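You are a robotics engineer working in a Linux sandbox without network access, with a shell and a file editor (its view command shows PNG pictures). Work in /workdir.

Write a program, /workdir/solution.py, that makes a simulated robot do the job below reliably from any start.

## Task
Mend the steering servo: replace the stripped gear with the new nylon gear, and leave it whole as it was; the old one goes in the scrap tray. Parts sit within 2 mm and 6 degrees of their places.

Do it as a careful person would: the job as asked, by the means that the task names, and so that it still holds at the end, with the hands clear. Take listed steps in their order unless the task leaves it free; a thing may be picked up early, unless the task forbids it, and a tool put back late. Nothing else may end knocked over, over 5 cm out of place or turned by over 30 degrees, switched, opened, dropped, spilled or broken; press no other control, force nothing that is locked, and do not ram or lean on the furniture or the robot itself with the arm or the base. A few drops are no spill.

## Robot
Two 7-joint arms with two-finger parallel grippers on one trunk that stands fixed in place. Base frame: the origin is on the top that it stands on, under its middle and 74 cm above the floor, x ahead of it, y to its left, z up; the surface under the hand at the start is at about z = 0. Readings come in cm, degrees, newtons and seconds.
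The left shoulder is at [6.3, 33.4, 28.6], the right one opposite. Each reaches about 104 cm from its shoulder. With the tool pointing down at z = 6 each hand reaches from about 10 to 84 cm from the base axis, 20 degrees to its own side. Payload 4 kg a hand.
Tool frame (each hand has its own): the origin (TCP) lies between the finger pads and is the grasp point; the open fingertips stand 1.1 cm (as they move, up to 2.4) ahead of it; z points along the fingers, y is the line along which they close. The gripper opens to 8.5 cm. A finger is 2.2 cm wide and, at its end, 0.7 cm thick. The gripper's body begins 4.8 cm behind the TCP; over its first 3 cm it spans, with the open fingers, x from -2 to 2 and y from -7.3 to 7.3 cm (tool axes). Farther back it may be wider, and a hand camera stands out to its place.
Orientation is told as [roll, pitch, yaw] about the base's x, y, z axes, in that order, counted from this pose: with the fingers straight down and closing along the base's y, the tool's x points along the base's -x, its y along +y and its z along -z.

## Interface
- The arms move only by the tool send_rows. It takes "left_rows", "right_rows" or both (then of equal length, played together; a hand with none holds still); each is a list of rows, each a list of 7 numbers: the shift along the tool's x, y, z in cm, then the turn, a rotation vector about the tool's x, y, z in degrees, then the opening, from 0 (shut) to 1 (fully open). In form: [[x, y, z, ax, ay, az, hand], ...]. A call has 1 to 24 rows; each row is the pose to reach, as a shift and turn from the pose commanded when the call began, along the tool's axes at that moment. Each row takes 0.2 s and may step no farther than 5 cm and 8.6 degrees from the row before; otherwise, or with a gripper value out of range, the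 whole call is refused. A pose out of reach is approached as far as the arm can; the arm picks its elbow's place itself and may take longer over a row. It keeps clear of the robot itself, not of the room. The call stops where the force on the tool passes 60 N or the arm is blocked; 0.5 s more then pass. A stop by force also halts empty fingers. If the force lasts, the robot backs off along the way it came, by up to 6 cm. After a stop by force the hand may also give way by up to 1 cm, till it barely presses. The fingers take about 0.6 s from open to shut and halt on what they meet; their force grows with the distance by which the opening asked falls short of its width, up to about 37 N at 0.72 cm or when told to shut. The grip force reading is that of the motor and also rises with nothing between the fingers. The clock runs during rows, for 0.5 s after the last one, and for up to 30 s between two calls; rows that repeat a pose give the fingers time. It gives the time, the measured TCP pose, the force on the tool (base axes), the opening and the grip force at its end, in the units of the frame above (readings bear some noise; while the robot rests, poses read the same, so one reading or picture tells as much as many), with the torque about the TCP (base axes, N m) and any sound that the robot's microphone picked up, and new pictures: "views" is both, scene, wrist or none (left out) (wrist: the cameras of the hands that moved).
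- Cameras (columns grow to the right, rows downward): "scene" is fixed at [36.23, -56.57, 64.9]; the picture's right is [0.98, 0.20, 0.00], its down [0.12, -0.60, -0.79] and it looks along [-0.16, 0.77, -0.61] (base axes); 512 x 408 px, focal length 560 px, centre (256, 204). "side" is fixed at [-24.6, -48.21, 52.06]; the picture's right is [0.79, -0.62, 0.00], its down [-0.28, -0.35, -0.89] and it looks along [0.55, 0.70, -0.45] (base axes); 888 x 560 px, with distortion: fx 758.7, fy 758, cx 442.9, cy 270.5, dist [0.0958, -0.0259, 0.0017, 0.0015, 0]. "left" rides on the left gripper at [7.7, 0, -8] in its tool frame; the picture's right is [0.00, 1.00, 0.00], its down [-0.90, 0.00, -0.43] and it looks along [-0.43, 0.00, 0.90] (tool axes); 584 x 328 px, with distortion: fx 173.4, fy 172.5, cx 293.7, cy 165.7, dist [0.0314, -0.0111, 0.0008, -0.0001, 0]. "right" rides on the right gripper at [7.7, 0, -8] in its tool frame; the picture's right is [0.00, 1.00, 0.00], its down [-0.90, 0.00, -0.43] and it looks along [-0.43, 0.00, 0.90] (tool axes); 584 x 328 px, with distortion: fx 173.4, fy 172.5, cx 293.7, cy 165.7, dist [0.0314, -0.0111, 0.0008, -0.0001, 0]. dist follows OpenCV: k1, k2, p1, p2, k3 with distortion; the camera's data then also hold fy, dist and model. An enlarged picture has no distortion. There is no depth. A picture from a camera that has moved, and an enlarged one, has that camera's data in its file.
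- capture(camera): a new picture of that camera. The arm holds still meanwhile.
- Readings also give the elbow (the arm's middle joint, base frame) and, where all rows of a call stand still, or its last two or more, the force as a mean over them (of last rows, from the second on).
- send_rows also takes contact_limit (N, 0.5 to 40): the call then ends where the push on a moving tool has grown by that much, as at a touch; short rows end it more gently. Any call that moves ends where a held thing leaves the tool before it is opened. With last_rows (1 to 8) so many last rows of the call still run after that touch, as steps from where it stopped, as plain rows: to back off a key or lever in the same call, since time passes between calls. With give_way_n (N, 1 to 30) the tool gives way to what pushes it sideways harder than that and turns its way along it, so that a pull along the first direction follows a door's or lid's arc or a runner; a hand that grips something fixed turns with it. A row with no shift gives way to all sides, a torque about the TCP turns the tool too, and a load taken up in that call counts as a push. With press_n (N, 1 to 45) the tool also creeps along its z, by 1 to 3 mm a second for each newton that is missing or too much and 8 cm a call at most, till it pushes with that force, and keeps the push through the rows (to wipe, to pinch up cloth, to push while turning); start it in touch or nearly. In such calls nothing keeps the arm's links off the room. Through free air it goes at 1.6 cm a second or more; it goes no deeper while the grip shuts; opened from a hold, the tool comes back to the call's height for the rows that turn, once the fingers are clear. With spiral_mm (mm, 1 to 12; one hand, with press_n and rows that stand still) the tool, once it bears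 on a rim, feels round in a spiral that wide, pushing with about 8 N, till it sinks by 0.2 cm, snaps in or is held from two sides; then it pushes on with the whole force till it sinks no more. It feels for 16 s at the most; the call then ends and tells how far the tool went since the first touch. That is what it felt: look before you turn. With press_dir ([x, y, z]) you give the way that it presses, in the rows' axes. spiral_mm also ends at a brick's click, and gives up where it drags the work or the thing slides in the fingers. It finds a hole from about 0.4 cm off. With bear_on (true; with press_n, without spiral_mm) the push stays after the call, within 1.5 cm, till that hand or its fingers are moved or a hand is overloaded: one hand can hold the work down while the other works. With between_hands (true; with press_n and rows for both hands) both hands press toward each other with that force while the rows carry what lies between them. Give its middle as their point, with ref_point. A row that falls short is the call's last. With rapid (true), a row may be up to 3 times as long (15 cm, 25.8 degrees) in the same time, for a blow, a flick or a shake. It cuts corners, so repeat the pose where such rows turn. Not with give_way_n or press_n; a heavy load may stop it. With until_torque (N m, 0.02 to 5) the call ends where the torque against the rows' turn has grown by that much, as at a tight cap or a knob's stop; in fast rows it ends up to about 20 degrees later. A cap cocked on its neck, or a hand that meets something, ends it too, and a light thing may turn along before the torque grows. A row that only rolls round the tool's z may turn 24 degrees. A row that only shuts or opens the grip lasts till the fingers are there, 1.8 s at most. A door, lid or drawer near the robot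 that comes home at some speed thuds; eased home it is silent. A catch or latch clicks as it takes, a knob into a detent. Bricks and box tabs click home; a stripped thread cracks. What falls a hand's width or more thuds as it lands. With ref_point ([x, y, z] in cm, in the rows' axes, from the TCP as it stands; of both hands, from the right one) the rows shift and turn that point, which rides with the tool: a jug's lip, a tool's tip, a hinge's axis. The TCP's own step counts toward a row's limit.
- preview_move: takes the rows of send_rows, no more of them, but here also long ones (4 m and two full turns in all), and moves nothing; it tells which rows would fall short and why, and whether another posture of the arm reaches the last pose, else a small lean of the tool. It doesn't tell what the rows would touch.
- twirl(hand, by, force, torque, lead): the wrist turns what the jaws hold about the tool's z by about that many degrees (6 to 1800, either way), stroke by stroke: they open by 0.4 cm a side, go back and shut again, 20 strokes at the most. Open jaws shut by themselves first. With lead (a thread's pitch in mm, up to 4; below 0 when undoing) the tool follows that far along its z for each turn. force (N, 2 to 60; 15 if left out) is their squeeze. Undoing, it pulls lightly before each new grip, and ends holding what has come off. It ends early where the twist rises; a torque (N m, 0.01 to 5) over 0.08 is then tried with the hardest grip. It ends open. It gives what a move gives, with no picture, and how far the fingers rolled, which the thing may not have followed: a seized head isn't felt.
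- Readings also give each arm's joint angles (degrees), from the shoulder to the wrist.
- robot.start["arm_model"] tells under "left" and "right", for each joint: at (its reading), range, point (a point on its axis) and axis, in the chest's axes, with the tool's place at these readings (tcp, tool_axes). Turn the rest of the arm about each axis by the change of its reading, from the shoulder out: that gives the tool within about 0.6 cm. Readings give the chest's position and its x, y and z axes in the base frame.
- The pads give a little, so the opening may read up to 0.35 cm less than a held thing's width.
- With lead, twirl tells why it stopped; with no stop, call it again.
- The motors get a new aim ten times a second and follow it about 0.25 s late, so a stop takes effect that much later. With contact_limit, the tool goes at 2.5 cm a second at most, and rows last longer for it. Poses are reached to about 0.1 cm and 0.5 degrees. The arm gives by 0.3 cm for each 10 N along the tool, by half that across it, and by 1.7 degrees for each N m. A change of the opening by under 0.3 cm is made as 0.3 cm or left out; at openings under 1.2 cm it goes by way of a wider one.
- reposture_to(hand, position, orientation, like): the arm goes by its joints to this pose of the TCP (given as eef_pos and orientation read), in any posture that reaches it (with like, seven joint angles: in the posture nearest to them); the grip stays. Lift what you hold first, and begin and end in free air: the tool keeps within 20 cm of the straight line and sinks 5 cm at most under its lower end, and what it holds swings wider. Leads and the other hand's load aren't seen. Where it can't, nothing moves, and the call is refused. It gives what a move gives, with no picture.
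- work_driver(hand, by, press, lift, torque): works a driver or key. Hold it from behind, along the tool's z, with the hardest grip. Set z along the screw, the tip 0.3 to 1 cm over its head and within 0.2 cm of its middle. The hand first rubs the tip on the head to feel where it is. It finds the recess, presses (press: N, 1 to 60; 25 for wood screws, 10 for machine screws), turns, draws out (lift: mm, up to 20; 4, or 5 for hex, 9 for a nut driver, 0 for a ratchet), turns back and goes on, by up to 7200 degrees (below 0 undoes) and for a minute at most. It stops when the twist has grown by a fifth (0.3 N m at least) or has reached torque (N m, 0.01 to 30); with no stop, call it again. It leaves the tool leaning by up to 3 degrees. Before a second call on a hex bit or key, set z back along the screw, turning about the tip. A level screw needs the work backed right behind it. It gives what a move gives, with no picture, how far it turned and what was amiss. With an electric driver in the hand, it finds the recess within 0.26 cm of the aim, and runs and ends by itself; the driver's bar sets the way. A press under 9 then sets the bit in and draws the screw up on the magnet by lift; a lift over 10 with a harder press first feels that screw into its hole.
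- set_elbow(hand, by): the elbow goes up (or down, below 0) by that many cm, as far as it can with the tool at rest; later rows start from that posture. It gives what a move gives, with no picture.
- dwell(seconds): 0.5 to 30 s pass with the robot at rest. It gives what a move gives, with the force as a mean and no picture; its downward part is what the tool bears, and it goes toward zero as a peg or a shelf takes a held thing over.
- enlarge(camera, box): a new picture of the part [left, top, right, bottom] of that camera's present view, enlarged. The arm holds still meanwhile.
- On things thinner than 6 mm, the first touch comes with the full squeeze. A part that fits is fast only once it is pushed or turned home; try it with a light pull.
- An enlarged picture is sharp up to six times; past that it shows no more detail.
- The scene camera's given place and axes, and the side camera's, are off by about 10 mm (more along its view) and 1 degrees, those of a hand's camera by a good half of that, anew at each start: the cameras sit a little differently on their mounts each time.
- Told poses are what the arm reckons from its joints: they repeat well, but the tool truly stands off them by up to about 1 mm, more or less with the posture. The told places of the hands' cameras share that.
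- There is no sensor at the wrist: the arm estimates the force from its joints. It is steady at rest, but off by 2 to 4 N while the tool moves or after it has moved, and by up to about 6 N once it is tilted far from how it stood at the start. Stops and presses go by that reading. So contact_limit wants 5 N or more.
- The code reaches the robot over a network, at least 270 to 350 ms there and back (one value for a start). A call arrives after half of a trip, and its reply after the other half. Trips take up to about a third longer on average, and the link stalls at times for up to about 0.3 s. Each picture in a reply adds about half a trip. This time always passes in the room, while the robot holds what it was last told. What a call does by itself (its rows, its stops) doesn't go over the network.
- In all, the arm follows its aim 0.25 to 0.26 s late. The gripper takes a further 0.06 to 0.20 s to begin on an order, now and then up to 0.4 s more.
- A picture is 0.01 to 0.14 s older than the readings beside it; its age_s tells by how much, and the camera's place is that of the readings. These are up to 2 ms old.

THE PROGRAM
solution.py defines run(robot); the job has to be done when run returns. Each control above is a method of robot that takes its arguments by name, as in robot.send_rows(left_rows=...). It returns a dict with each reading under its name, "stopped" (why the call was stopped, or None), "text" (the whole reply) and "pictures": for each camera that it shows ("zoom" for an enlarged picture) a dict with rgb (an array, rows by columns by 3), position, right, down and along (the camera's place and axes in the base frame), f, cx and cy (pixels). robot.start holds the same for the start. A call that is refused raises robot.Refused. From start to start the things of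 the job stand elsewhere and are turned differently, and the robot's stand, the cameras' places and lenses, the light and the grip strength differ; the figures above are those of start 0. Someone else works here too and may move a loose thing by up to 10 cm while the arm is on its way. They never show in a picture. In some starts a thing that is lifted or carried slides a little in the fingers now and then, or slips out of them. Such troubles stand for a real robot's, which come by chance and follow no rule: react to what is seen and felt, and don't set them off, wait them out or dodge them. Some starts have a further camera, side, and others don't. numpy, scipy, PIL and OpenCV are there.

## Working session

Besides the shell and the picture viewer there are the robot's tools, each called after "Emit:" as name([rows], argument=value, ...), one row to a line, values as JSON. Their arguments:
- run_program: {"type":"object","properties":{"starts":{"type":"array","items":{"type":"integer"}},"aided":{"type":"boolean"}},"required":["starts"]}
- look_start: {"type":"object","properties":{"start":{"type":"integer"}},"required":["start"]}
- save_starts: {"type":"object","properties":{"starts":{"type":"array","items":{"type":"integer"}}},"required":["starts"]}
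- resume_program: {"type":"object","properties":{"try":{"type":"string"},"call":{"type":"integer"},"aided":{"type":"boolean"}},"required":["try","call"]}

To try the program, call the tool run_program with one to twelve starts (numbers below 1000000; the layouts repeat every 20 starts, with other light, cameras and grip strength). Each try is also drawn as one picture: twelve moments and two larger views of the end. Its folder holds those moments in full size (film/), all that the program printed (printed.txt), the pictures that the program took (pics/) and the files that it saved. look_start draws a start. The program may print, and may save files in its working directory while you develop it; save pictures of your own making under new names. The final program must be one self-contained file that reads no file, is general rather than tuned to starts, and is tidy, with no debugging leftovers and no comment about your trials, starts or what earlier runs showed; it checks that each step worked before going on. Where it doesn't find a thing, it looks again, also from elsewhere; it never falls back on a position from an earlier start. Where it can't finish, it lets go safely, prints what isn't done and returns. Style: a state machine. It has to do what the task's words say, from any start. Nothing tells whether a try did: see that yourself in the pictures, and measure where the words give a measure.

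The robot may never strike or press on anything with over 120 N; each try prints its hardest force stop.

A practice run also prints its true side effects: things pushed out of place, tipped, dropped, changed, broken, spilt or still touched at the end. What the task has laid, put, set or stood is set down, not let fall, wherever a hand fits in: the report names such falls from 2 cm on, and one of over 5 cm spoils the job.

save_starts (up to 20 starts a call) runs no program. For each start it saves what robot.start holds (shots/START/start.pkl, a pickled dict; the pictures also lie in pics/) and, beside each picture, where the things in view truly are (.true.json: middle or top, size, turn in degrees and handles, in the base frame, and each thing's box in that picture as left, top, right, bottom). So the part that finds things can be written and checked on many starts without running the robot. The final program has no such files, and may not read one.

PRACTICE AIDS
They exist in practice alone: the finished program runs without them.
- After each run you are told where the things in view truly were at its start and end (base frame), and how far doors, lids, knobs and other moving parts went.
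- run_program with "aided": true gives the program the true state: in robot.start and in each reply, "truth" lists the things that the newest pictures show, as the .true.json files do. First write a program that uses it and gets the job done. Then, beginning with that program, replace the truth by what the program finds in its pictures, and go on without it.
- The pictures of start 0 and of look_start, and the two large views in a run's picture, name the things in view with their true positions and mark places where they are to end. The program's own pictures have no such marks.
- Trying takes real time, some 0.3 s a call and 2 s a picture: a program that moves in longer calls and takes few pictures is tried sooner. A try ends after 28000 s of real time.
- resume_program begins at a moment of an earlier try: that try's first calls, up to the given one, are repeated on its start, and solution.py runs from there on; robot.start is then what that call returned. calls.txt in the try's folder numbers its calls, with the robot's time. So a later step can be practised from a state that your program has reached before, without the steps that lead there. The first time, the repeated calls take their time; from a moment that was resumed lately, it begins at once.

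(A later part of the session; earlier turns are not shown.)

```bash
cd /workdir && cat src/60_machine.py; cat dev/debug.py; cat dev/show.sh; cat dev/ed.py
```

```text
# ---------------------------------------------------------------------------
# The job
# ---------------------------------------------------------------------------

SURE_FIT = 0.42             # the share of a model's edges that must show in a picture
LOOK_HEIGHT = 20.0
OVERVIEW_HEIGHT = 28.0
REST_HEIGHT = 45.0
MOST_SETBACKS = 25
MOST_STATES = 400


class State(Enum):
    SURVEY = auto()         # find the board, and move the other hand out of the way
    CHOOSE = auto()         # decide what comes next
    SEARCH = auto()         # find a thing whose place is not known
    CALIBRATE = auto()      # learn how the camera sits on the working hand
    PLAN = auto()           # choose the hand, the grasp and the place to go
    APPROACH = auto()       # go over the part and measure it
    GRASP = auto()          # take it and draw it free
    CARRY = auto()          # bring it over its place and measure that
    SET = auto()            # lower it till it is seated, and let go
    CHECK = auto()          # see that it is where it should be
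    INSPECT = auto()        # look over the finished work
    RECOVER = auto()        # get clear after a setback
    FINISH = auto()         # let go, withdraw and report
    DONE = auto()


class Stuck(Exception):
    """The job cannot go on."""


class Repair:
    def __init__(self, robot):
        self.robot = robot
        self.bench = Bench()
        self.hand, self.other = Hand(robot, "right"), Hand(robot, "left")
        self.part = self.host = self.way = None     # what goes where (no host: the board), and how
        self.handled = set()
        self.swapped = False

    def run(self):
        state, setbacks, count = State.SURVEY, 0, 0
        while state is not State.DONE:
            count += 1
            try:
                if state is State.CHOOSE and (setbacks > MOST_SETBACKS or count > MOST_STATES):
                    raise Stuck("too many attempts")
                state = getattr(self, state.name.lower())()
            except (Setback, self.robot.Refused) as setback:
                print(f"{state.name}: {setback}")
                setbacks += 1
                state = State.RECOVER
            except Stuck as reason:
                print(f"{state.name}: {reason}")
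                state = State.FINISH

    # -- the states

    def survey(self):
        pictures = self.robot.start["pictures"]
        views = [View(pictures[name]) for name in ("right", "left", "scene", "side") if name in pictures]
        self.bench.board = next(filter(None, map(find_board, views)), None)
        for azimuth in (50, 30, 70):
            if not self.bench.board:
                point = at_height(self.hand.shoulder + 42 * heading(azimuth), REST_HEIGHT)
                self.hand.travel(Pose.of(point, azimuth - 120), REST_HEIGHT)
                self.bench.board = find_board(self.hand.look())
        if not self.bench.board:
            raise Stuck("the repair board is nowhere to be seen")
        self.rest(self.other)
        return State.CHOOSE

    def choose(self):
        if self.bench.servo.pose and not self.hand.calibrated:
            return State.CALIBRATE
        if self.bench.lost():
            return State.SEARCH
        if not self.holding():
            self.part, self.host = self.bench.next_step()
        return State.PLAN if self.part else State.INSPECT

    def search(self):
        bench, thing = self.bench, self.bench.lost()[0]
        if thing.last_seen is not None and self.find_at(thing, thing.last_seen):
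            return State.CHOOSE
        model = bench.appearance(thing)
        stations = (4, -3, None), (14, -6, 70), (-10, -4, -70), (18, -8, -70), (0, -8, 70), (-18, -6, 0)
        for x, y, twist in stations:
            self.stand(bench.board.out((x, y, 0)), OVERVIEW_HEIGHT, twist)
            view = self.hand.look()
            bench.board = find_board(view) or bench.board
            places = spots(view, bench.board, model, BOARD_TOP + 0.6 * model.height)
            for _, point in sorted(places, key=lambda place: -bench.promise(thing, *place))[:3]:
                if self.find_at(thing, point):
                    return State.CHOOSE
        raise Stuck(f"the {thing.name} is nowhere to be seen")

    def calibrate(self):
        hand, servo = self.hand, self.bench.servo
        model, sightings, misfit = self.bench.appearance(servo), [], 0.0
        first = np.copysign(110, hand.twist(hand.aim))
        for count, twist in enumerate(np.linspace(first, -first, 5)):
            self.stand(servo.pose.pos, TRAVEL_HEIGHT + 6 * (count % 2), twist)
            view = hand.look(servo.middle, model.radius + 2)
            guesses = [servo.pose.spun(spin) for spin in (0, -3, 3)]
            fit = locate(model, view, guesses, 2.0, (1.0, 1.5))
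            if fit.share > SURE_FIT:
                sightings.append((Match(model.detail, fit.pose, view, 0.05, 0.015), fit.pose))
                hand.mount, pose, misfit = solve_mount(sightings)
                servo.put(pose)
        if len(sightings) < 4 or misfit > 0.15:
            hand.mount = Pose()
            servo.lose()
            raise Setback(f"the views of the {hand.side} camera do not agree")
        hand.calibrated = True
        return State.CHOOSE

    def plan(self):
        bench, held = self.bench, self.holding()
        self.way = bench.plan(self.hand, self.part, self.host, [self.hand])
        if not self.way and self.host and (held or self.swapped or self.host is bench.peg):
            self.host = None
            self.way = bench.plan(self.hand, self.part, None, [self.hand, self.other])
        if self.way:
            return State.CARRY if held else State.APPROACH
        if held:
            raise Stuck(f"there is no place for the {self.part.name}")
        self.rest(self.hand)
        self.hand, self.other, self.swapped = self.other, self.hand, True
        self.hand.barred = []
        return State.CHOOSE

    def approach(self):
        hand, part = self.hand, self.part
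        planned = part.pose
        self.go(self.grasp_pose(), TRAVEL_HEIGHT)
        hand.jaws(part.handling.width + JAW_PLAY)
        self.measure_with_host(part)
        if not differ(part.pose, planned) and self.grasp_pose().pos[2] < TRAVEL_HEIGHT - 7:
            hand.move(self.grasp_pose().shifted(4 * UP))
            self.measure(part)
        return State.CHOOSE if differ(part.pose, planned) else State.GRASP

    def grasp(self):
        hand, part = self.hand, self.part
        goal, width = self.grasp_pose(), part.handling.width
        hand.move(goal.shifted(2.5 * UP), 1.0)
        if hand.sink(2.5, 0.3) and hand.pose.pos[2] > goal.pos[2] + 0.15:
            raise Setback(f"the fingers met something on their way to the {part.name}")
        hand.jaws(width - 1.0)
        self.handled.add(part)
        if abs(hand.opening - width) > 0.25:
            part.lose()
            raise Setback(f"the fingers did not close on the {part.name}")
        part.put(part.pose, hand)
        hand.rise(goal.pos[2] + part.handling.entry + 0.4, 0.25)
        hand.rise(TRAVEL_HEIGHT, 1.5)
        return State.CARRY

    def carry(self):
        hand, planned = self.hand, self.berth_pose()
        self.keep_hold()
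        goal = self.set_pose()
        self.go(goal @ Pose((self.part.model.radius - 1.2, 0, 0)), TRAVEL_HEIGHT)
        self.keep_hold()
        if self.host:
            self.measure(self.host)
        else:
            self.see_room(planned)
        self.measure(self.part)
        sure = not differ(self.berth_pose(), planned) and not differ(self.set_pose(), goal, 1.0, 5.0)
        return State.SET if sure else State.CHOOSE

    def set(self):
        hand, part, bench = self.hand, self.part, self.bench
        entries = {bench.servo: part.handling.entry, bench.peg: PEG_ENTRY}
        hover = entries.get(self.host, 2.4) + 0.6
        planned = self.set_pose()
        hand.move(planned.shifted(hover * UP), 1.5)
        self.keep_hold()
        self.measure(part)
        goal = self.set_pose()
        if differ(goal, planned):
            raise Setback(f"the {part.name} slid in the fingers")
        hand.move(goal.shifted(hover * UP), 0.3)
        if self.host in entries or not hand.sink(hover - 0.5, 0.3):
            hand.sink(hand.aim.pos[2] - goal.pos[2] + 0.6, 0.12)
        self.keep_hold()
        if self.host is bench.servo and part.handling.snaps and hand.pose.pos[2] < goal.pos[2] + 1.0:
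            self.snap_home()
        gap = hand.pose.pos[2] - goal.pos[2]
        if gap > (0.2 if self.host in (bench.servo, bench.peg) else 0.6):
            raise Setback(f"the {part.name} stopped {gap:.1f} cm short of its place")
        part.put(self.berth_pose(), self.host)
        hand.jaws(part.handling.width + JAW_PLAY)
        hand.rise(hand.aim.pos[2] + 2.5, 0.6)
        return State.CHECK

    def check(self):
        self.hand.rise(TRAVEL_HEIGHT)
        self.measure_with_host(self.part)
        if self.host and self.part.host is not self.host:
            raise Setback(f"the {self.part.name} is not where it should be")
        self.swapped = False
        return State.CHOOSE

    def inspect(self):
        bench = self.bench
        self.hand.jaws(FULL_OPENING)
        for things in ((bench.tray, bench.stripped), (bench.servo, bench.cover, bench.horn)):
            self.stand(things[0].pose.pos, TRAVEL_HEIGHT + 2)
            for thing in things:
                self.measure(thing)
        return State.CHOOSE if bench.next_step()[0] else State.FINISH

    def recover(self):
        hand = self.hand
        if not self.holding():
            hand.jaws(max(hand.asked, hand.opening + JAW_PLAY * (hand.opening > hand.asked + 0.3)))
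        hand.aim = hand.pose
        hand.send(hand.route(hand.aim, hand.aim.shifted(max(TRAVEL_HEIGHT - hand.aim.pos[2], 1) * UP), 0.5))
        return State.CHOOSE if self.bench.board else State.FINISH

    def finish(self):
        hand = self.hand
        if self.holding():
            self.put_aside()
        hand.send(hand.route(hand.aim, Pose(at_height(hand.aim.pos, max(hand.aim.pos[2], OVERVIEW_HEIGHT)),
                                            hand.aim.rot), 2.0))
        undone = [f"the {part.name} is not in the {host.name}" for part, host in self.bench.ends()
                  if part.host is not host]
        print("Not done: " + "; ".join(undone) if undone else "The servo is mended.")
        return State.DONE

    # -- moving

    def grasp_pose(self):
        return self.part.pose @ self.way.grasp

    def berth_pose(self):
        return self.host.pose @ self.way.berth if self.host else self.way.berth

    def set_pose(self):
        return self.berth_pose() @ self.part.place.inverse()

    def go(self, pose, height):
        """Brings the hand over the pose, to that height."""
        goal = Pose(at_height(pose.pos, height), pose.rot)
        try:
            self.hand.travel(goal, max(self.hand.aim.pos[2], height))
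        except Setback:
            self.hand.barred.append(pose)
            raise

    def stand(self, point, height, twist=None):
        """Brings the hand over the point, or as near as it can get, for a look."""
        hand, options = self.hand, []
        twist = hand.twist(hand.aim) if twist is None else twist
        points = hand_points(FULL_OPENING)
        for offset in (vec(0, 0, 0), *(7 * heading(np.arange(0, 360, 60)))):
            place = at_height(point + offset, height)
            for roll in (twist, *range(-120, 121, 30)):
                pose = Pose.of(place, bearing(place - hand.shoulder) + roll - 180)
                cost = hand.strain(pose) + self.bench.crowding(pose.out(points), [self.part])
                options.append((cost + norm(offset) / 4 + abs(roll - twist) / 60, pose))
        for cost, pose in sorted(options, key=lambda option: option[0]):
            if cost < HOPELESS and hand.reaches(pose, hand.aim.pos[2]):
                self.go(pose, height)
                return True
        return False

    def rest(self, hand):
        """Lifts the hand and swings it away from the board, clear of the wall."""
        board, options = self.bench.board, []
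        hand.rise(REST_HEIGHT)
        twist, points = np.clip(hand.twist(hand.aim), -120, 120), hand_points(FULL_OPENING)
        for azimuth in range(-75, 76, 15):
            place = at_height(hand.shoulder + 25 * heading(azimuth), REST_HEIGHT)
            pose = Pose.of(place, azimuth + twist - 180)
            room = [self.bench.room(step.out(points)) for step in hand.route(hand.aim, pose, 5.0, 20.0)]
            if min(room) > min(room[0], 4.0) - 1.0 and room[-1] > 3.0:
                options.append((Block(BOARD_HALF, 0, 100).distance(board.into(place)), pose))
        for _, pose in sorted(options, key=lambda option: -option[0]):
            if hand.reaches(pose, REST_HEIGHT):
                return hand.move(pose)

    def holding(self):
        """Whether the part is in the hand; one that has left it is lost."""
        part = self.part
        if part and part.host is self.hand and self.hand.opening < part.handling.width - 0.4:
            part.lose()
        return bool(part) and part.host is self.hand

    def keep_hold(self):
        if not self.holding():
            raise Setback(f"the {self.part.name} left the fingers")

    def snap_home(self):
        hand = self.hand
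        for force in (24, 32, 40):
            hand.press(force)
            if hand.heard("snap"):
                break
        hand.press(2, rows=4)

    def put_aside(self):
        """Sets the part down, on a free spot of the board if there is one in reach."""
        hand = self.hand
        self.host, self.way = None, self.bench.plan(hand, self.part, None, [hand])
        if self.way:
            self.go(self.set_pose(), TRAVEL_HEIGHT)
        hand.sink(hand.aim.pos[2], 0.3)
        self.part.lose()
        hand.jaws(hand.opening + JAW_PLAY)

    # -- looking

    def fit(self, thing, view, guesses, radius):
        """Fits the thing to the view and notes its place; says whether it was there."""
        bench, held = self.bench, thing.host is self.hand
        model = bench.appearance(thing)
        cover = bench.solids(guesses[0].pos, [thing, *(bench.seated() if thing is bench.servo else ())])
        flat = thing in (bench.servo, bench.peg) and self.hand.calibrated
        fit = locate(model, view, guesses, radius, FLAT if flat else FREE, cover)
        pose = fit.pose
        if fit.share < SURE_FIT or bench.mistaken(thing, view, pose):
            return False
        if held:
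            thing.put(pose, self.hand)
            return True
        level = bench.level(thing, pose) if thing.handling else None
        if level is not None:
            upright = Pose.of(pose.pos, pose.yaw)
            middle = thing.handling.grip * UP
            upright = upright.shifted(pose.out(middle) - upright.out(middle))
            upright = view.slid(upright, pose.out(middle), level)
            pose = refine(model.detail, view, upright, FLAT, FINE_STAGES, cover).pose
        bench.settle(thing, pose)
        if thing.host is bench.servo and thing not in self.handled and model.round:
            thing.home = Pose.of(thing.handling.seat, thing.place.yaw)
            bench.nylon.home = bench.stripped.home
        return True

    def measure(self, thing):
        """Looks closely at a thing, where it is believed to be."""
        pose, middle = thing.pose, thing.middle
        view = self.hand.look(middle, thing.model.radius + 1.0)
        if self.fit(thing, view, [pose], 0.6):
            return
        if thing.host is self.hand:
            hinge, grip = self.hand.pose.rot[:, 1], pose.out(thing.handling.grip * UP)
            guesses = [pose.swung(angle * hinge, grip).shifted(drop * UP)
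                       for angle in range(-48, 49, 8) for drop in (0, -0.5)]
            if not self.fit(thing, view, guesses, 1.5):
                raise Setback(f"the {thing.name} cannot be made out in the fingers")
        elif not self.fit(thing, view, self.bench.lying(thing, view, middle), 2.0):
            thing.lose()
            raise Setback(f"the {thing.name} is not where it was")

    def measure_with_host(self, part):
        """Measures a part, after what it sits in; the peg cannot be seen under its gear."""
        if part.host and part.host is not self.bench.peg:
            self.measure(part.host)
        self.measure(part)

    def find_at(self, thing, point):
        if not self.stand(point, LOOK_HEIGHT):
            return False
        view = self.hand.look(point, thing.model.radius + 3.0)
        return self.fit(thing, view, self.bench.lying(thing, view, point), 2.5)

    def see_room(self, berth):
        """Makes sure that nothing has come to lie where the part is to be set down."""
        bench, step = self.bench, 0.2
        view = self.hand.look(berth.pos, self.part.model.radius + 2.0)
        view.cover = [*view.cover, *bench.solids(berth.pos)]
        half = self.part.model.corners[:, :2].max(0) + 0.5
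        points = berth.out(grid(*(np.arange(-h, h, step) for h in half), 0.0))
        shown = view.clear(points.reshape(-1, 3)).reshape(points.shape[:2])
        if (~bluish(view.colours(points)))[shown].sum() * step ** 2 > 1.5:
            bench.spoilt_spots.append(berth.pos)
            raise Setback("the spot on the board is not free")


def differ(pose, other, distance=0.4, angle=4.0):
    return norm(pose.pos - other.pos) > distance or pose.angle_to(other) > angle


def run(robot):
    Repair(robot).run()


# ---- development hooks (not part of the final program)
import time as _time, pickle as _pickle
np.set_printoptions(precision=2, suppress=True, linewidth=200)
_N = [0]; _J = [None]
def _p(pose): return 'None' if pose is None else '%s yaw %.1f tilt %.1f' % (pose.pos, pose.yaw, pose.tilt)
def _draw(model, pose, view, cover, text):
    im = view.rgb.copy()
    if pose is not None:
        p, d, idx = model.detail.seen(pose, view, cover); m = Match(model.detail, pose, view, 0.04, 0.015, cover)
        ok = set(m.index[np.abs(m.errors(pose)) < 1.2]) if len(m.index) else set()
        if len(p):
            px, n = view.normals(pose.out(p), d @ pose.rot.T)
            for q, nn, i in zip(px, n, idx):
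                t = vec(nn[1], -nn[0]) * 1.2
                cv2.line(im, tuple(((q - t) * 16).astype(int)), tuple(((q + t) * 16).astype(int)), (0, 255, 0) if i in ok else (255, 0, 255), 1, cv2.LINE_AA, 4)
    cv2.putText(im, text, (4, 320), 0, 0.5, (255, 255, 0), 1)
    return im
_locate = locate
def locate(model, view, guesses, radius, slack, cover=()):
    t = _time.process_time(); fit = _locate(model, view, guesses, radius, slack, cover); share, pose = fit.share, fit.pose; _N[0] += 1
    print('      L%03d n=%d share %.2f %s (%.1fs)' % (_N[0], len(guesses), share, _p(pose), _time.process_time() - t))
    cv2.imwrite('L%03d.jpg' % _N[0], _draw(model, pose, view, cover, '%.2f' % share)[..., ::-1])
    pl = lambda p: (p.pos, p.rot)
    bl = lambda c: [(pl(f), [(b.round, b.half, b.centre) for b in bs]) for f, bs in c]
    b = _J[0].bench
    _pickle.dump(dict(rgb=cv2.imencode('.png', view.rgb)[1], f=view.f, centre=view.centre, pose=pl(view.pose), told=pl(view.told), vcover=bl(view.cover), guesses=[pl(g) for g in guesses], radius=radius, slack=slack, cover=bl(cover), share=share, result=pose and pl(pose),
                      name=next((t.name for t in b.things if t.model is model), 'servo'), seated=[p.name for p in b.seated()], held=_J[0].part.name if _J[0].part and _J[0].part.host is _J[0].hand else None), open('L%03d.pkl' % _N[0], 'wb'))
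    return fit
_solve = solve_mount
def solve_mount(s):
    r = _solve(s); print('      mount', r[0].pos, turn_vector(r[0].rot), _p(r[1]), 'misfit %.3f' % r[2]); return r
_send = Hand.send
def _dsend(self, poses, **o):
    r = _send(self, poses, **o); t = self.reading['text']
    extra = [l for l in t.split('\n') if not l.startswith(('t:', 'left_', 'right_', 'chest')) and 'joints allow' not in l]
    F = self.read('contact_force')
    if extra or o or norm(F) > 5 or not r:
        print('      send', o or '', 'at', self.pose.pos, 'err', self.pose.pos - poses[-1].pos, 'F', F, 'w', self.opening, extra or '')
    return r
Hand.send = _dsend
_reaches = Hand.reaches
def _dreach(self, goal, h):
    n = len(self.barred); r = _reaches(self, goal, h)
    if len(self.barred) > n: print('      unreachable', _p(goal))
    return r
Hand.reaches = _dreach
def _wrap_state(name):
    f = getattr(Repair, name)
    def g(self):
        _J[0] = self; t = _time.process_time()
        if name != 'choose': print('%6.1f %s %s %s -> %s' % (self.hand.reading['t'], name.upper(), self.hand.side, self.bench.lost()[0].name if name == 'search' else self.part and self.part.name, self.host and self.host.name))
        r = f(self)
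        if name == 'survey': print('      board', _p(self.bench.board), 'rest', _p(self.other.pose))
        if name == 'plan' and self.way: print('      grasp', _p(self.grasp_pose()), 'berth', _p(self.berth_pose()), 'goal', _p(self.berth_pose() @ self.way.grasp), '(%.1fs)' % (_time.process_time() - t))
        return r
    setattr(Repair, name, g)
for _s in State:
    if _s is not State.DONE: _wrap_state(_s.name.lower())
_fit = Repair.fit
def _dfit(self, thing, view, guesses, radius):
    r = _fit(self, thing, view, guesses, radius)
    if r and thing.host: print('         %s in %s: %s' % (thing.name, getattr(thing.host, 'name', 'hand'), _p(thing.place)), thing.place.lean if thing.host is self.hand else '')
    return r
Repair.fit = _dfit
#!/bin/bash
# show.sh RUN [from] [to]: compact log
f=/workdir/runs/$1/printed.txt
sed -e 's/"stopped in row \([0-9]*\) (\(.*\) hand): the force on the tool changed.*got"/touch r\1/' -e "s/{'contact_limit': \(.*\)} at/cl\1 at/" -e 's/ ([0-9.]*s)$//' -e 's/^   */ /' $f | awk -v a=${2:-0} -v b=${3:-99999} '{ if ($2 ~ /^[A-Z]+$/ && $1+0==$1) t=$1; if (t>=a && t<=b) print }' | cut -c1-220
def sub(p, old, new, n=1):
    p='/workdir/src/'+p if not p.startswith('/') else p
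    s=open(p).read()
    assert s.count(old)>=1, (p, old)
    assert n==0 or s.count(old)==n, (p, s.count(old), old)
    open(p,'w').write(s.replace(old,new))
def between(p, a, b, new):
    p='/workdir/src/'+p if not p.startswith('/') else p
    s=open(p).read(); i=s.index(a); j=s.index(b,i+1) if b else len(s)
    open(p,'w').write(s[:i]+new+s[j:])
```

View /workdir/start0/pics/000_side.png

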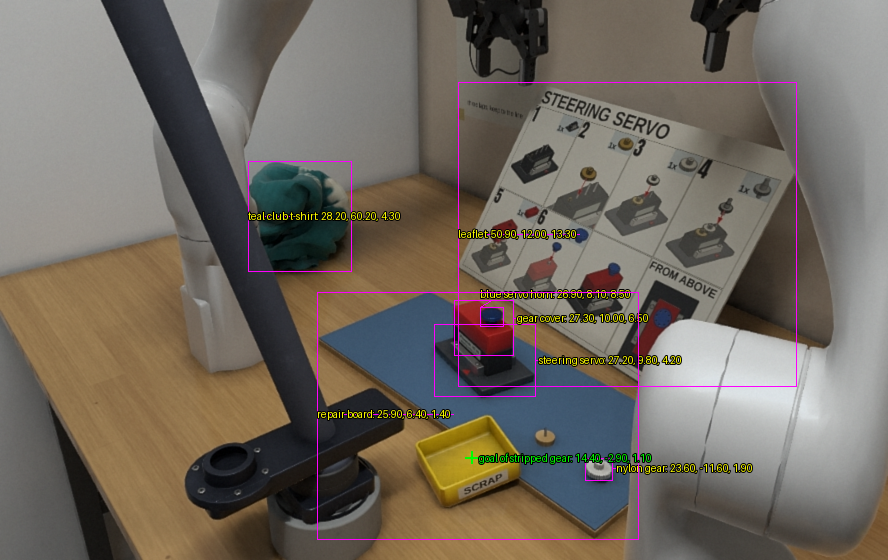

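```bash
cd /workdir && ls runs && dev/show.sh 013_start8 | head -230
```

```text
002_start14
003_start0
004_start0
005_start2
006_start2
007_start2
008_start2
009_start1
010_start2
011_start2
012_start2
013_start0
013_start1
013_start13
013_start17
013_start4
013_start8
014_start1
015_start1
016_start17
 0.0 SURVEY right None -> None
 board [31.59 12.05  0.  ] yaw -101.4 tilt 0.0 rest [12.3  57.66 45.01] yaw 15.2 tilt 0.1
 0.0 SEARCH right servo -> None
 L001 n=60 share 0.79 [33.86 20.34  1.22] yaw -137.9 tilt 0.4
 15.7 CALIBRATE right None -> None
 L002 n=3 share 0.79 [33.98 20.24  1.12] yaw -137.6 tilt 1.0
 mount [ 0.    0.02 -0.04] [ 0.21 -0.92 -0.43] [33.88 19.89  1.1 ] yaw -137.6 tilt 0.0 misfit 0.000
 L003 n=3 share 0.80 [33.49 19.89  1.06] yaw -137.7 tilt 1.0
 mount [ 0.35 -0.38 -0.18] [-0.07 -1.14 -0.6 ] [33.57 20.21  1.1 ] yaw -137.6 tilt 0.0 misfit 0.004
 L004 n=3 share 0.66 [33.6  20.25  1.16] yaw -138.1 tilt 1.0
 mount [ 0.23 -0.46 -0.15] [-0.32 -0.92 -0.48] [33.57 20.17  1.1 ] yaw -137.8 tilt 0.0 misfit 0.019
 L005 n=3 share 0.79 [33.61 20.16  1.12] yaw -137.7 tilt 0.3
 mount [ 0.23 -0.49 -0.15] [-0.41 -0.92 -0.45] [33.57 20.17  1.1 ] yaw -137.8 tilt 0.0 misfit 0.020
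 L006 n=3 share 0.87 [33.57 20.18  1.24] yaw -138.0 tilt 0.7
 mount [ 0.2  -0.47 -0.12] [-0.34 -0.86 -0.4 ] [33.57 20.17  1.1 ] yaw -137.9 tilt 0.0 misfit 0.029
 41.5 SEARCH right scrap tray -> None
 L007 n=30 share 0.78 [33.16  6.63  0.92] yaw 8.6 tilt 4.5
 51.1 SEARCH right peg -> None
 L008 n=1 share 0.83 [25.84  1.56  1.1 ] yaw -2.8 tilt 0.0
 59.8 SEARCH right nylon gear -> None
 L009 n=64 share 0.73 [20.15  5.81  0.21] yaw -92.2 tilt 33.5
 68.8 PLAN right servo horn -> None
 grasp [32.31 19.03 10.59] yaw 132.1 tilt 0.0 berth [28.2  28.52  1.1 ] yaw -137.9 tilt 0.0 goal [28.2  28.52  3.8 ] yaw 132.1 tilt 0.0
 68.8 APPROACH right servo horn -> None
 L010 n=1 share 0.82 [33.55 20.18  1.1 ] yaw -137.8 tilt 0.0
 L011 n=1 share 0.92 [32.32 19.01  7.96] yaw -137.9 tilt 0.5
 servo horn in servo: [ 1.7  -0.01  6.79] yaw -0.1 tilt 0.0 
 77.8 GRASP right servo horn -> None
 send cl6.0 at [32.23 19.11 10.56] err [-0.05  0.06 -0.03] F [-0.6 -3.2  2.4] w 3.71 
 88.6 CARRY right servo horn -> None
 L012 n=1 share 0.89 [28.05 28.47 11.41] yaw -137.9 tilt 0.8
 servo horn in hand: [-0.13  0.04 -2.66] yaw 90.0 tilt 0.8 [ 0.73  0.28 -0.  ]
 90.5 SET right servo horn -> None
 L013 n=1 share 0.88 [28.16 28.52  4.15] yaw -137.8 tilt 0.1
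 servo horn in hand: [-0.14  0.05 -2.62] yaw 90.1 tilt 1.0 [ 0.95  0.19 -0.  ]
 send cl6.0 at [28.08 28.66  4.24] err [-0.03  0.03 -0.  ] F [-0.5 -0.7  1. ] w 2.61 
 send cl6.0 at [28.07 28.64  3.74] err [-0.04  0.01  0.62] F [0.2 0.  2.2] w 2.61 [touch r10]
 104.8 CHECK right servo horn -> None
 L014 n=1 share 0.91 [28.14 28.61  1.14] yaw -137.9 tilt 0.5
 106.5 PLAN right gear cover -> None
 grasp [33.7  20.31  7.98] yaw -137.8 tilt 0.0 berth [31.46 -4.35  1.1 ] yaw -157.8 tilt 0.0 goal [31.46 -4.35  3.9 ] yaw -157.8 tilt 0.0
 106.5 APPROACH right gear cover -> None
 L015 n=1 share 0.83 [33.56 20.17  1.1 ] yaw -137.9 tilt 0.0
 L016 n=1 share 0.85 [33.68 20.3   5.18] yaw -137.9 tilt 1.2
 gear cover in servo: [-0.2   0.    4.08] yaw 0.0 tilt 0.0 
 114.2 GRASP right gear cover -> None
 send cl6.0 at [33.71 20.27  7.93] err [ 0.   -0.04 -0.05] F [-0.4 -1.3  1.7] w 4.64 
 send  at [33.71 20.34 12.  ] err [0.   0.03 0.02] F [-0.1 -2.6  0.2] w 3.47 ['heard: pop']
 127.5 CARRY right gear cover -> None
 L017 n=1 share 0.87 [28.59 -5.5  11.1 ] yaw -157.5 tilt 0.6
 gear cover in hand: [-0.04  0.1  -2.82] yaw 0.2 tilt 0.3 [ 0.32 -0.06  0.  ]
 130.7 SET right gear cover -> None
 L018 n=1 share 0.87 [31.49 -4.41  4.14] yaw -158.0 tilt 0.1
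 gear cover in hand: [-0.02  0.1  -2.8 ] yaw 0.2 tilt 0.6 [ 0.53 -0.23  0.  ]
 send cl6.0 at [31.44 -4.26  4.38] err [0.03 0.05 0.  ] F [-0.3 -1.   1.2] w 3.47 
 send cl6.0 at [31.45 -4.28  3.85] err [0.04 0.03 0.55] F [ 0.7 -2.4  3.5] w 3.47 [touch r8]
 144.5 CHECK right gear cover -> None
 L019 n=1 share 0.90 [31.48 -4.27  1.11] yaw -157.9 tilt 0.1
 146.2 PLAN right output gear -> peg
 grasp [32.   18.76  8.57] yaw -137.9 tilt 0.0 berth [25.84  1.56  1.6 ] yaw -137.9 tilt 0.0 goal [25.54  1.29  4.67] yaw -137.9 tilt 0.0
 146.2 APPROACH right output gear -> peg
 L020 n=1 share 0.66 [33.58 20.02  1.1 ] yaw -137.7 tilt 0.0
 L021 n=1 share 0.89 [32.31 18.91  5.55] yaw -134.6 tilt 0.1
 output gear in servo: [ 1.7  -0.03  4.4 ] yaw 3.1 tilt 0.0 
 152.9 GRASP right output gear -> peg
 send cl6.0 at [32.01 18.62  8.56] err [ 0.01  0.01 -0.01] F [-1.2 -1.   3.4] w 3.39 
 164.5 CARRY right output gear -> peg
 L022 n=1 share 0.82 [25.8   1.52  1.1 ] yaw -0.8 tilt 0.0
 L023 n=1 share 0.74 [25.95  1.56 10.85] yaw -136.8 tilt 0.3
 output gear in hand: [-0.38  0.09 -3.09] yaw 0.8 tilt 0.3 [-0.29  0.07  0.  ]
 168.3 SET right output gear -> peg
 L024 n=1 share 0.81 [25.84  1.54  3.17] yaw -137.9 tilt 0.2
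 output gear in hand: [-0.41  0.06 -3.05] yaw 0.8 tilt 0.3 [-0.33  0.01  0.  ]
 send cl6.0 at [25.5   1.31  4.63] err [ 0.05 -0.01  0.58] F [-0.7 -0.4  3.3] w 2.26 [touch r19]
 182.2 CHECK right output gear -> peg
 L025 n=1 share 0.87 [25.81  1.53  1.74] yaw -138.0 tilt 0.2
 output gear in peg: [-0.02 -0.03  0.5 ] yaw -138.0 tilt 0.0 
 183.9 PLAN right stripped gear -> scrap tray
 grasp [33.29 19.75  8.11] yaw -137.7 tilt 0.0 berth [33.16  6.6   1.32] yaw -77.7 tilt 0.0 goal [33.25  6.21  3.93] yaw -77.7 tilt 0.0
 183.9 APPROACH right stripped gear -> scrap tray
 L026 n=1 share 0.62 [33.55 20.01  1.1 ] yaw -137.6 tilt 0.0
 L027 n=1 share 0.65 [33.55 20.    5.46] yaw -124.1 tilt 0.2
 stripped gear in servo: [-0.02  0.    4.4 ] yaw 13.6 tilt 0.0 
 189.4 PLAN right stripped gear -> scrap tray
 grasp [33.27 19.75  8.11] yaw -137.6 tilt 0.0 berth [33.16  6.6   1.32] yaw -64.1 tilt 0.0 goal [33.25  6.21  3.93] yaw -77.6 tilt 0.0
 189.4 APPROACH right stripped gear -> scrap tray
 L028 n=1 share 0.65 [33.54 20.    1.1 ] yaw -137.6 tilt 0.0
 L029 n=1 share 0.64 [33.56 20.01  5.46] yaw -124.1 tilt 0.1
 stripped gear in servo: [-0.04  0.    4.4 ] yaw 13.6 tilt 0.0 
 194.3 GRASP right stripped gear -> scrap tray
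 send cl6.0 at [33.27 19.77  8.03] err [-0.02  0.02 -0.08] F [ 0.3 -0.6  2.9] w 3.43 
 206.7 CARRY right stripped gear -> scrap tray
 L030 n=1 share 0.75 [33.19  6.58  0.99] yaw 8.5 tilt 2.4
 L031 n=1 share 0.68 [33.1   6.6  11.34] yaw -64.0 tilt 0.5
 stripped gear in hand: [-0.32  0.03 -2.62] yaw 13.8 tilt 0.4 [ 0.19  0.37 -0.  ]
 209.3 SET right stripped gear -> scrap tray
 L032 n=1 share 0.74 [33.17  6.56  4.35] yaw -64.0 tilt 2.0
 stripped gear in hand: [-0.33  0.   -2.62] yaw 14.0 tilt 0.2 [ 0.21  0.08 -0.  ]
 send cl6.0 at [33.33  6.34  4.49] err [ 0.07  0.01 -0.02] F [-0.7 -1.   1.8] w 2.26 
 send cl6.0 at [33.31  6.35  4.06] err [0.05 0.02 0.64] F [-1.6 -0.8  3.4] w 2.26 [touch r9]
 223.6 CHECK right stripped gear -> scrap tray
 L033 n=1 share 0.73 [33.2   6.58  0.99] yaw 8.5 tilt 2.2
 L034 n=1 share 0.72 [33.23  6.56  1.43] yaw -64.1 tilt 0.0
 stripped gear in scrap tray: [ 0.04 -0.17  0.11] yaw -72.6 tilt 2.2 
 225.4 PLAN right nylon gear -> servo
 grasp [18.53  6.13  2.77] yaw -11.2 tilt 22.8 berth [33.54 19.99  5.5 ] yaw 145.9 tilt 0.0 goal [33.52 19.97  8.54] yaw -133.0 tilt 10.8
 225.4 APPROACH right nylon gear -> servo
 L035 n=1 share 0.95 [19.88  5.77  0.17] yaw -94.3 tilt 31.1
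 L036 n=1 share 0.92 [19.89  5.82  0.13] yaw -94.2 tilt 30.8
 234.1 GRASP right nylon gear -> servo
 send  at [18.36  6.11  5.23] err [-0.04 -0.02 -0.03] F [-1.7 -3.5  3.7] w 3.43 
 send cl6.0 at [18.36  6.15  2.69] err [-0.03  0.02 -0.06] F [-1.2 -2.9  3.1] w 3.43 
 246.2 CARRY right nylon gear -> servo
 L037 n=1 share 0.66 [33.61 19.97  1.1 ] yaw -137.7 tilt 0.0
 L038 n=1 share 0.82 [33.64 19.98 11.  ] yaw 146.3 tilt 1.0
 nylon gear in hand: [ 0.6   0.09 -2.99] yaw -80.9 tilt 10.9 [ -0.9  -10.91   0.  ]
 252.1 SET right nylon gear -> servo
 L039 n=1 share 0.77 [33.56 19.96  7.87] yaw 145.8 tilt 0.0
 nylon gear in hand: [ 0.57  0.06 -2.92] yaw -80.9 tilt 10.9 [ -0.96 -10.84   0.  ]
 send cl6.0 at [33.54 20.09  8.52] err [0.02 0.04 0.64] F [-0.7 -1.8  1.9] w 2.26 [touch r4]
 267.4 CHECK right nylon gear -> servo
 L040 n=1 share 0.66 [33.6  19.95  1.1 ] yaw -137.6 tilt 0.0
 L041 n=1 share 0.84 [33.61 19.98  5.54] yaw 145.8 tilt 0.1
 nylon gear in servo: [-0.02 -0.01  4.4 ] yaw -76.6 tilt 0.0 
 268.7 PLAN right output gear -> servo
 grasp [25.46  1.24  4.67] yaw -141.1 tilt 0.0 berth [32.34 18.81  5.5 ] yaw -134.5 tilt 0.0 goal [32.05 18.54  8.57] yaw -137.6 tilt 0.0
 268.7 APPROACH right output gear -> servo
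 L042 n=1 share 0.87 [25.85  1.54  1.77] yaw -138.0 tilt 0.2
 output gear in peg: [ 0.   -0.02  0.5 ] yaw -138.0 tilt 0.0 
 L043 n=1 share 0.91 [25.85  1.51  1.72] yaw -138.0 tilt 0.2
 output gear in peg: [-0.   -0.06  0.5 ] yaw -138.0 tilt 0.0 
 276.9 GRASP right output gear -> servo
 send cl6.0 at [25.45  1.18  4.6 ] err [-0.04 -0.02 -0.06] F [-1.  -2.2  2.2] w 3.35 
 288.3 CARRY right output gear -> servo
 L044 n=1 share 0.62 [33.56 19.97  1.1 ] yaw -137.7 tilt 0.0
 L045 n=1 share 0.80 [32.48 18.9  11.06] yaw -136.8 tilt 2.1
 output gear in hand: [-0.47  0.06 -2.94] yaw 0.6 tilt 2.0 [-1.67 -1.08  0.  ]
 292.1 SET right output gear -> servo
 L046 n=1 share 0.77 [32.31 18.75  7.44] yaw -134.6 tilt 0.0
 output gear in hand: [-0.52  0.05 -2.91] yaw 0.7 tilt 1.9 [-1.64 -1.03  0.  ]
 send cl6.0 at [31.82 18.54  8.46] err [0.01 0.05 0.66] F [ 0.  -1.9  1.5] w 2.18 [touch r20]
 305.8 CHECK right output gear -> servo
 L047 n=1 share 0.67 [33.58 19.98  1.1 ] yaw -137.6 tilt 0.0
 L048 n=1 share 0.86 [32.31 18.86  5.57] yaw -134.5 tilt 0.1
 output gear in servo: [ 1.72 -0.02  4.4 ] yaw 3.1 tilt 0.0 
 307.3 PLAN right gear cover -> servo
 grasp [31.48 -4.27  3.9 ] yaw -157.9 tilt 0.0 berth [33.73 20.12  5.18] yaw -137.6 tilt 0.0 goal [33.72 20.12  7.98] yaw -137.6 tilt 0.0
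 307.3 APPROACH right gear cover -> servo
 L049 n=1 share 0.91 [31.46 -4.29  1.1 ] yaw -157.9 tilt 0.3
 L050 n=1 share 0.91 [31.46 -4.29  1.08] yaw -157.8 tilt 0.4
 316.2 GRASP right gear cover -> servo
 send cl6.0 at [31.5  -4.31  3.94] err [0.02 0.   0.02] F [-0.4 -0.6  2.4] w 4.6 
 328.8 CARRY right gear cover -> servo
 L051 n=1 share 0.63 [33.57 19.97  1.1 ] yaw -137.6 tilt 0.0
 L052 n=1 share 0.88 [31.64 17.97 11.13] yaw -137.5 tilt 0.2
 gear cover in hand: [ 0.05  0.09 -2.89] yaw 0.2 tilt 0.4 [-0.19 -0.38  0.  ]
 332.8 SET right gear cover -> servo
 L053 n=1 share 0.89 [33.74 20.14  9.38] yaw -137.6 tilt 0.2
 gear cover in hand: [ 0.04  0.12 -2.87] yaw 0.1 tilt 0.4 [-0.09 -0.4   0.  ]
 send cl6.0 at [33.65 20.23  8.19] err [-0.01  0.01  0.74] F [ 0.6 -2.4  3.1] w 3.47 [touch r19]
 send {'press_n': 24} at [33.68 20.27  8.  ] err [ 0.02  0.05 -0.19] F [-2.5 -8.  23.2] w 3.47 
 send {'press_n': 32} at [33.7  20.26  8.01] err [0.04 0.04 0.01] F [ -5.1 -11.5  31.1] w 3.47 ['heard: snap']
 send {'press_n': 2} at [33.7  20.26  8.01] err [0.04 0.04 0.  ] F [1.6 0.2 0.7] w 3.47 
 357.2 CHECK right gear cover -> servo
 L054 n=1 share 0.76 [33.59 20.03  1.1 ] yaw -137.5 tilt 0.0
 L055 n=1 share 0.82 [33.7  20.18  5.19] yaw -137.6 tilt 1.5
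 gear cover in servo: [-0.21 -0.    4.08] yaw -0.1 tilt 0.0 
 358.8 PLAN right servo horn -> servo
 grasp [28.12 28.62  3.8 ] yaw -127.7 tilt 0.0 berth [32.34 18.88  7.89] yaw -137.5 tilt 0.0 goal [32.34 18.88 10.59] yaw -127.5 tilt 0.0
 358.8 APPROACH right servo horn -> servo
 L056 n=1 share 0.92 [28.13 28.57  1.03] yaw -137.9 tilt 0.9
 L057 n=1 share 0.93 [28.13 28.61  1.1 ] yaw -137.8 tilt 0.7
 368.7 GRASP right servo horn -> servo
 send cl6.0 at [28.09 28.62  3.82] err [-0.03  0.03  0.02] F [-0.5 -1.5  3. ] w 3.67 
 379.6 CARRY right servo horn -> servo
 L058 n=1 share 0.81 [33.61 20.04  1.1 ] yaw -137.4 tilt 0.0
 L059 n=1 share 0.88 [32.35 18.82 11.34] yaw -137.6 tilt 0.9
 servo horn in hand: [-0.02  0.09 -2.62] yaw -10.2 tilt 0.8 [ 0.54  0.62 -0.  ]
 382.8 SET right servo horn -> servo
 L060 n=1 share 0.84 [32.33 18.88  9.33] yaw -137.6 tilt 0.2
 servo horn in hand: [-0.02  0.09 -2.65] yaw -10.2 tilt 0.9 [ 0.65  0.55 -0.  ]
 send cl6.0 at [32.32 18.99 10.56] err [0.01 0.07 0.62] F [ 1.  -0.3  2.8] w 2.54 [touch r17]
 395.5 CHECK right servo horn -> servo
 L061 n=1 share 0.84 [33.61 20.04  1.1 ] yaw -137.6 tilt 0.0
 L062 n=1 share 0.92 [32.34 18.91  7.91] yaw -137.6 tilt 0.6
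 servo horn in servo: [ 1.72 -0.02  6.79] yaw 0.0 tilt 0.0 
 396.8 INSPECT right None -> None
 L063 n=1 share 0.82 [33.19  6.4   0.96] yaw 8.4 tilt 0.5
 L064 n=1 share 0.67 [33.24  6.6   1.38] yaw -64.0 tilt 0.1
 stripped gear in scrap tray: [-0.    0.12  0.14] yaw -72.6 tilt 0.5 
 L065 n=1 share 0.81 [33.62 20.06  1.1 ] yaw -137.6 tilt 0.0
 L066 n=1 share 0.84 [33.73 20.19  5.15] yaw -137.7 tilt 1.6
 gear cover in servo: [-0.19  0.01  4.08] yaw 0.1 tilt 0.0 
 L067 n=1 share 0.92 [32.34 18.91  7.87] yaw -137.6 tilt 0.5
 servo horn in servo: [ 1.72 -0.01  6.79] yaw 0.0 tilt 0.0 
 407.4 FINISH right None -> None
The servo is mended.
```

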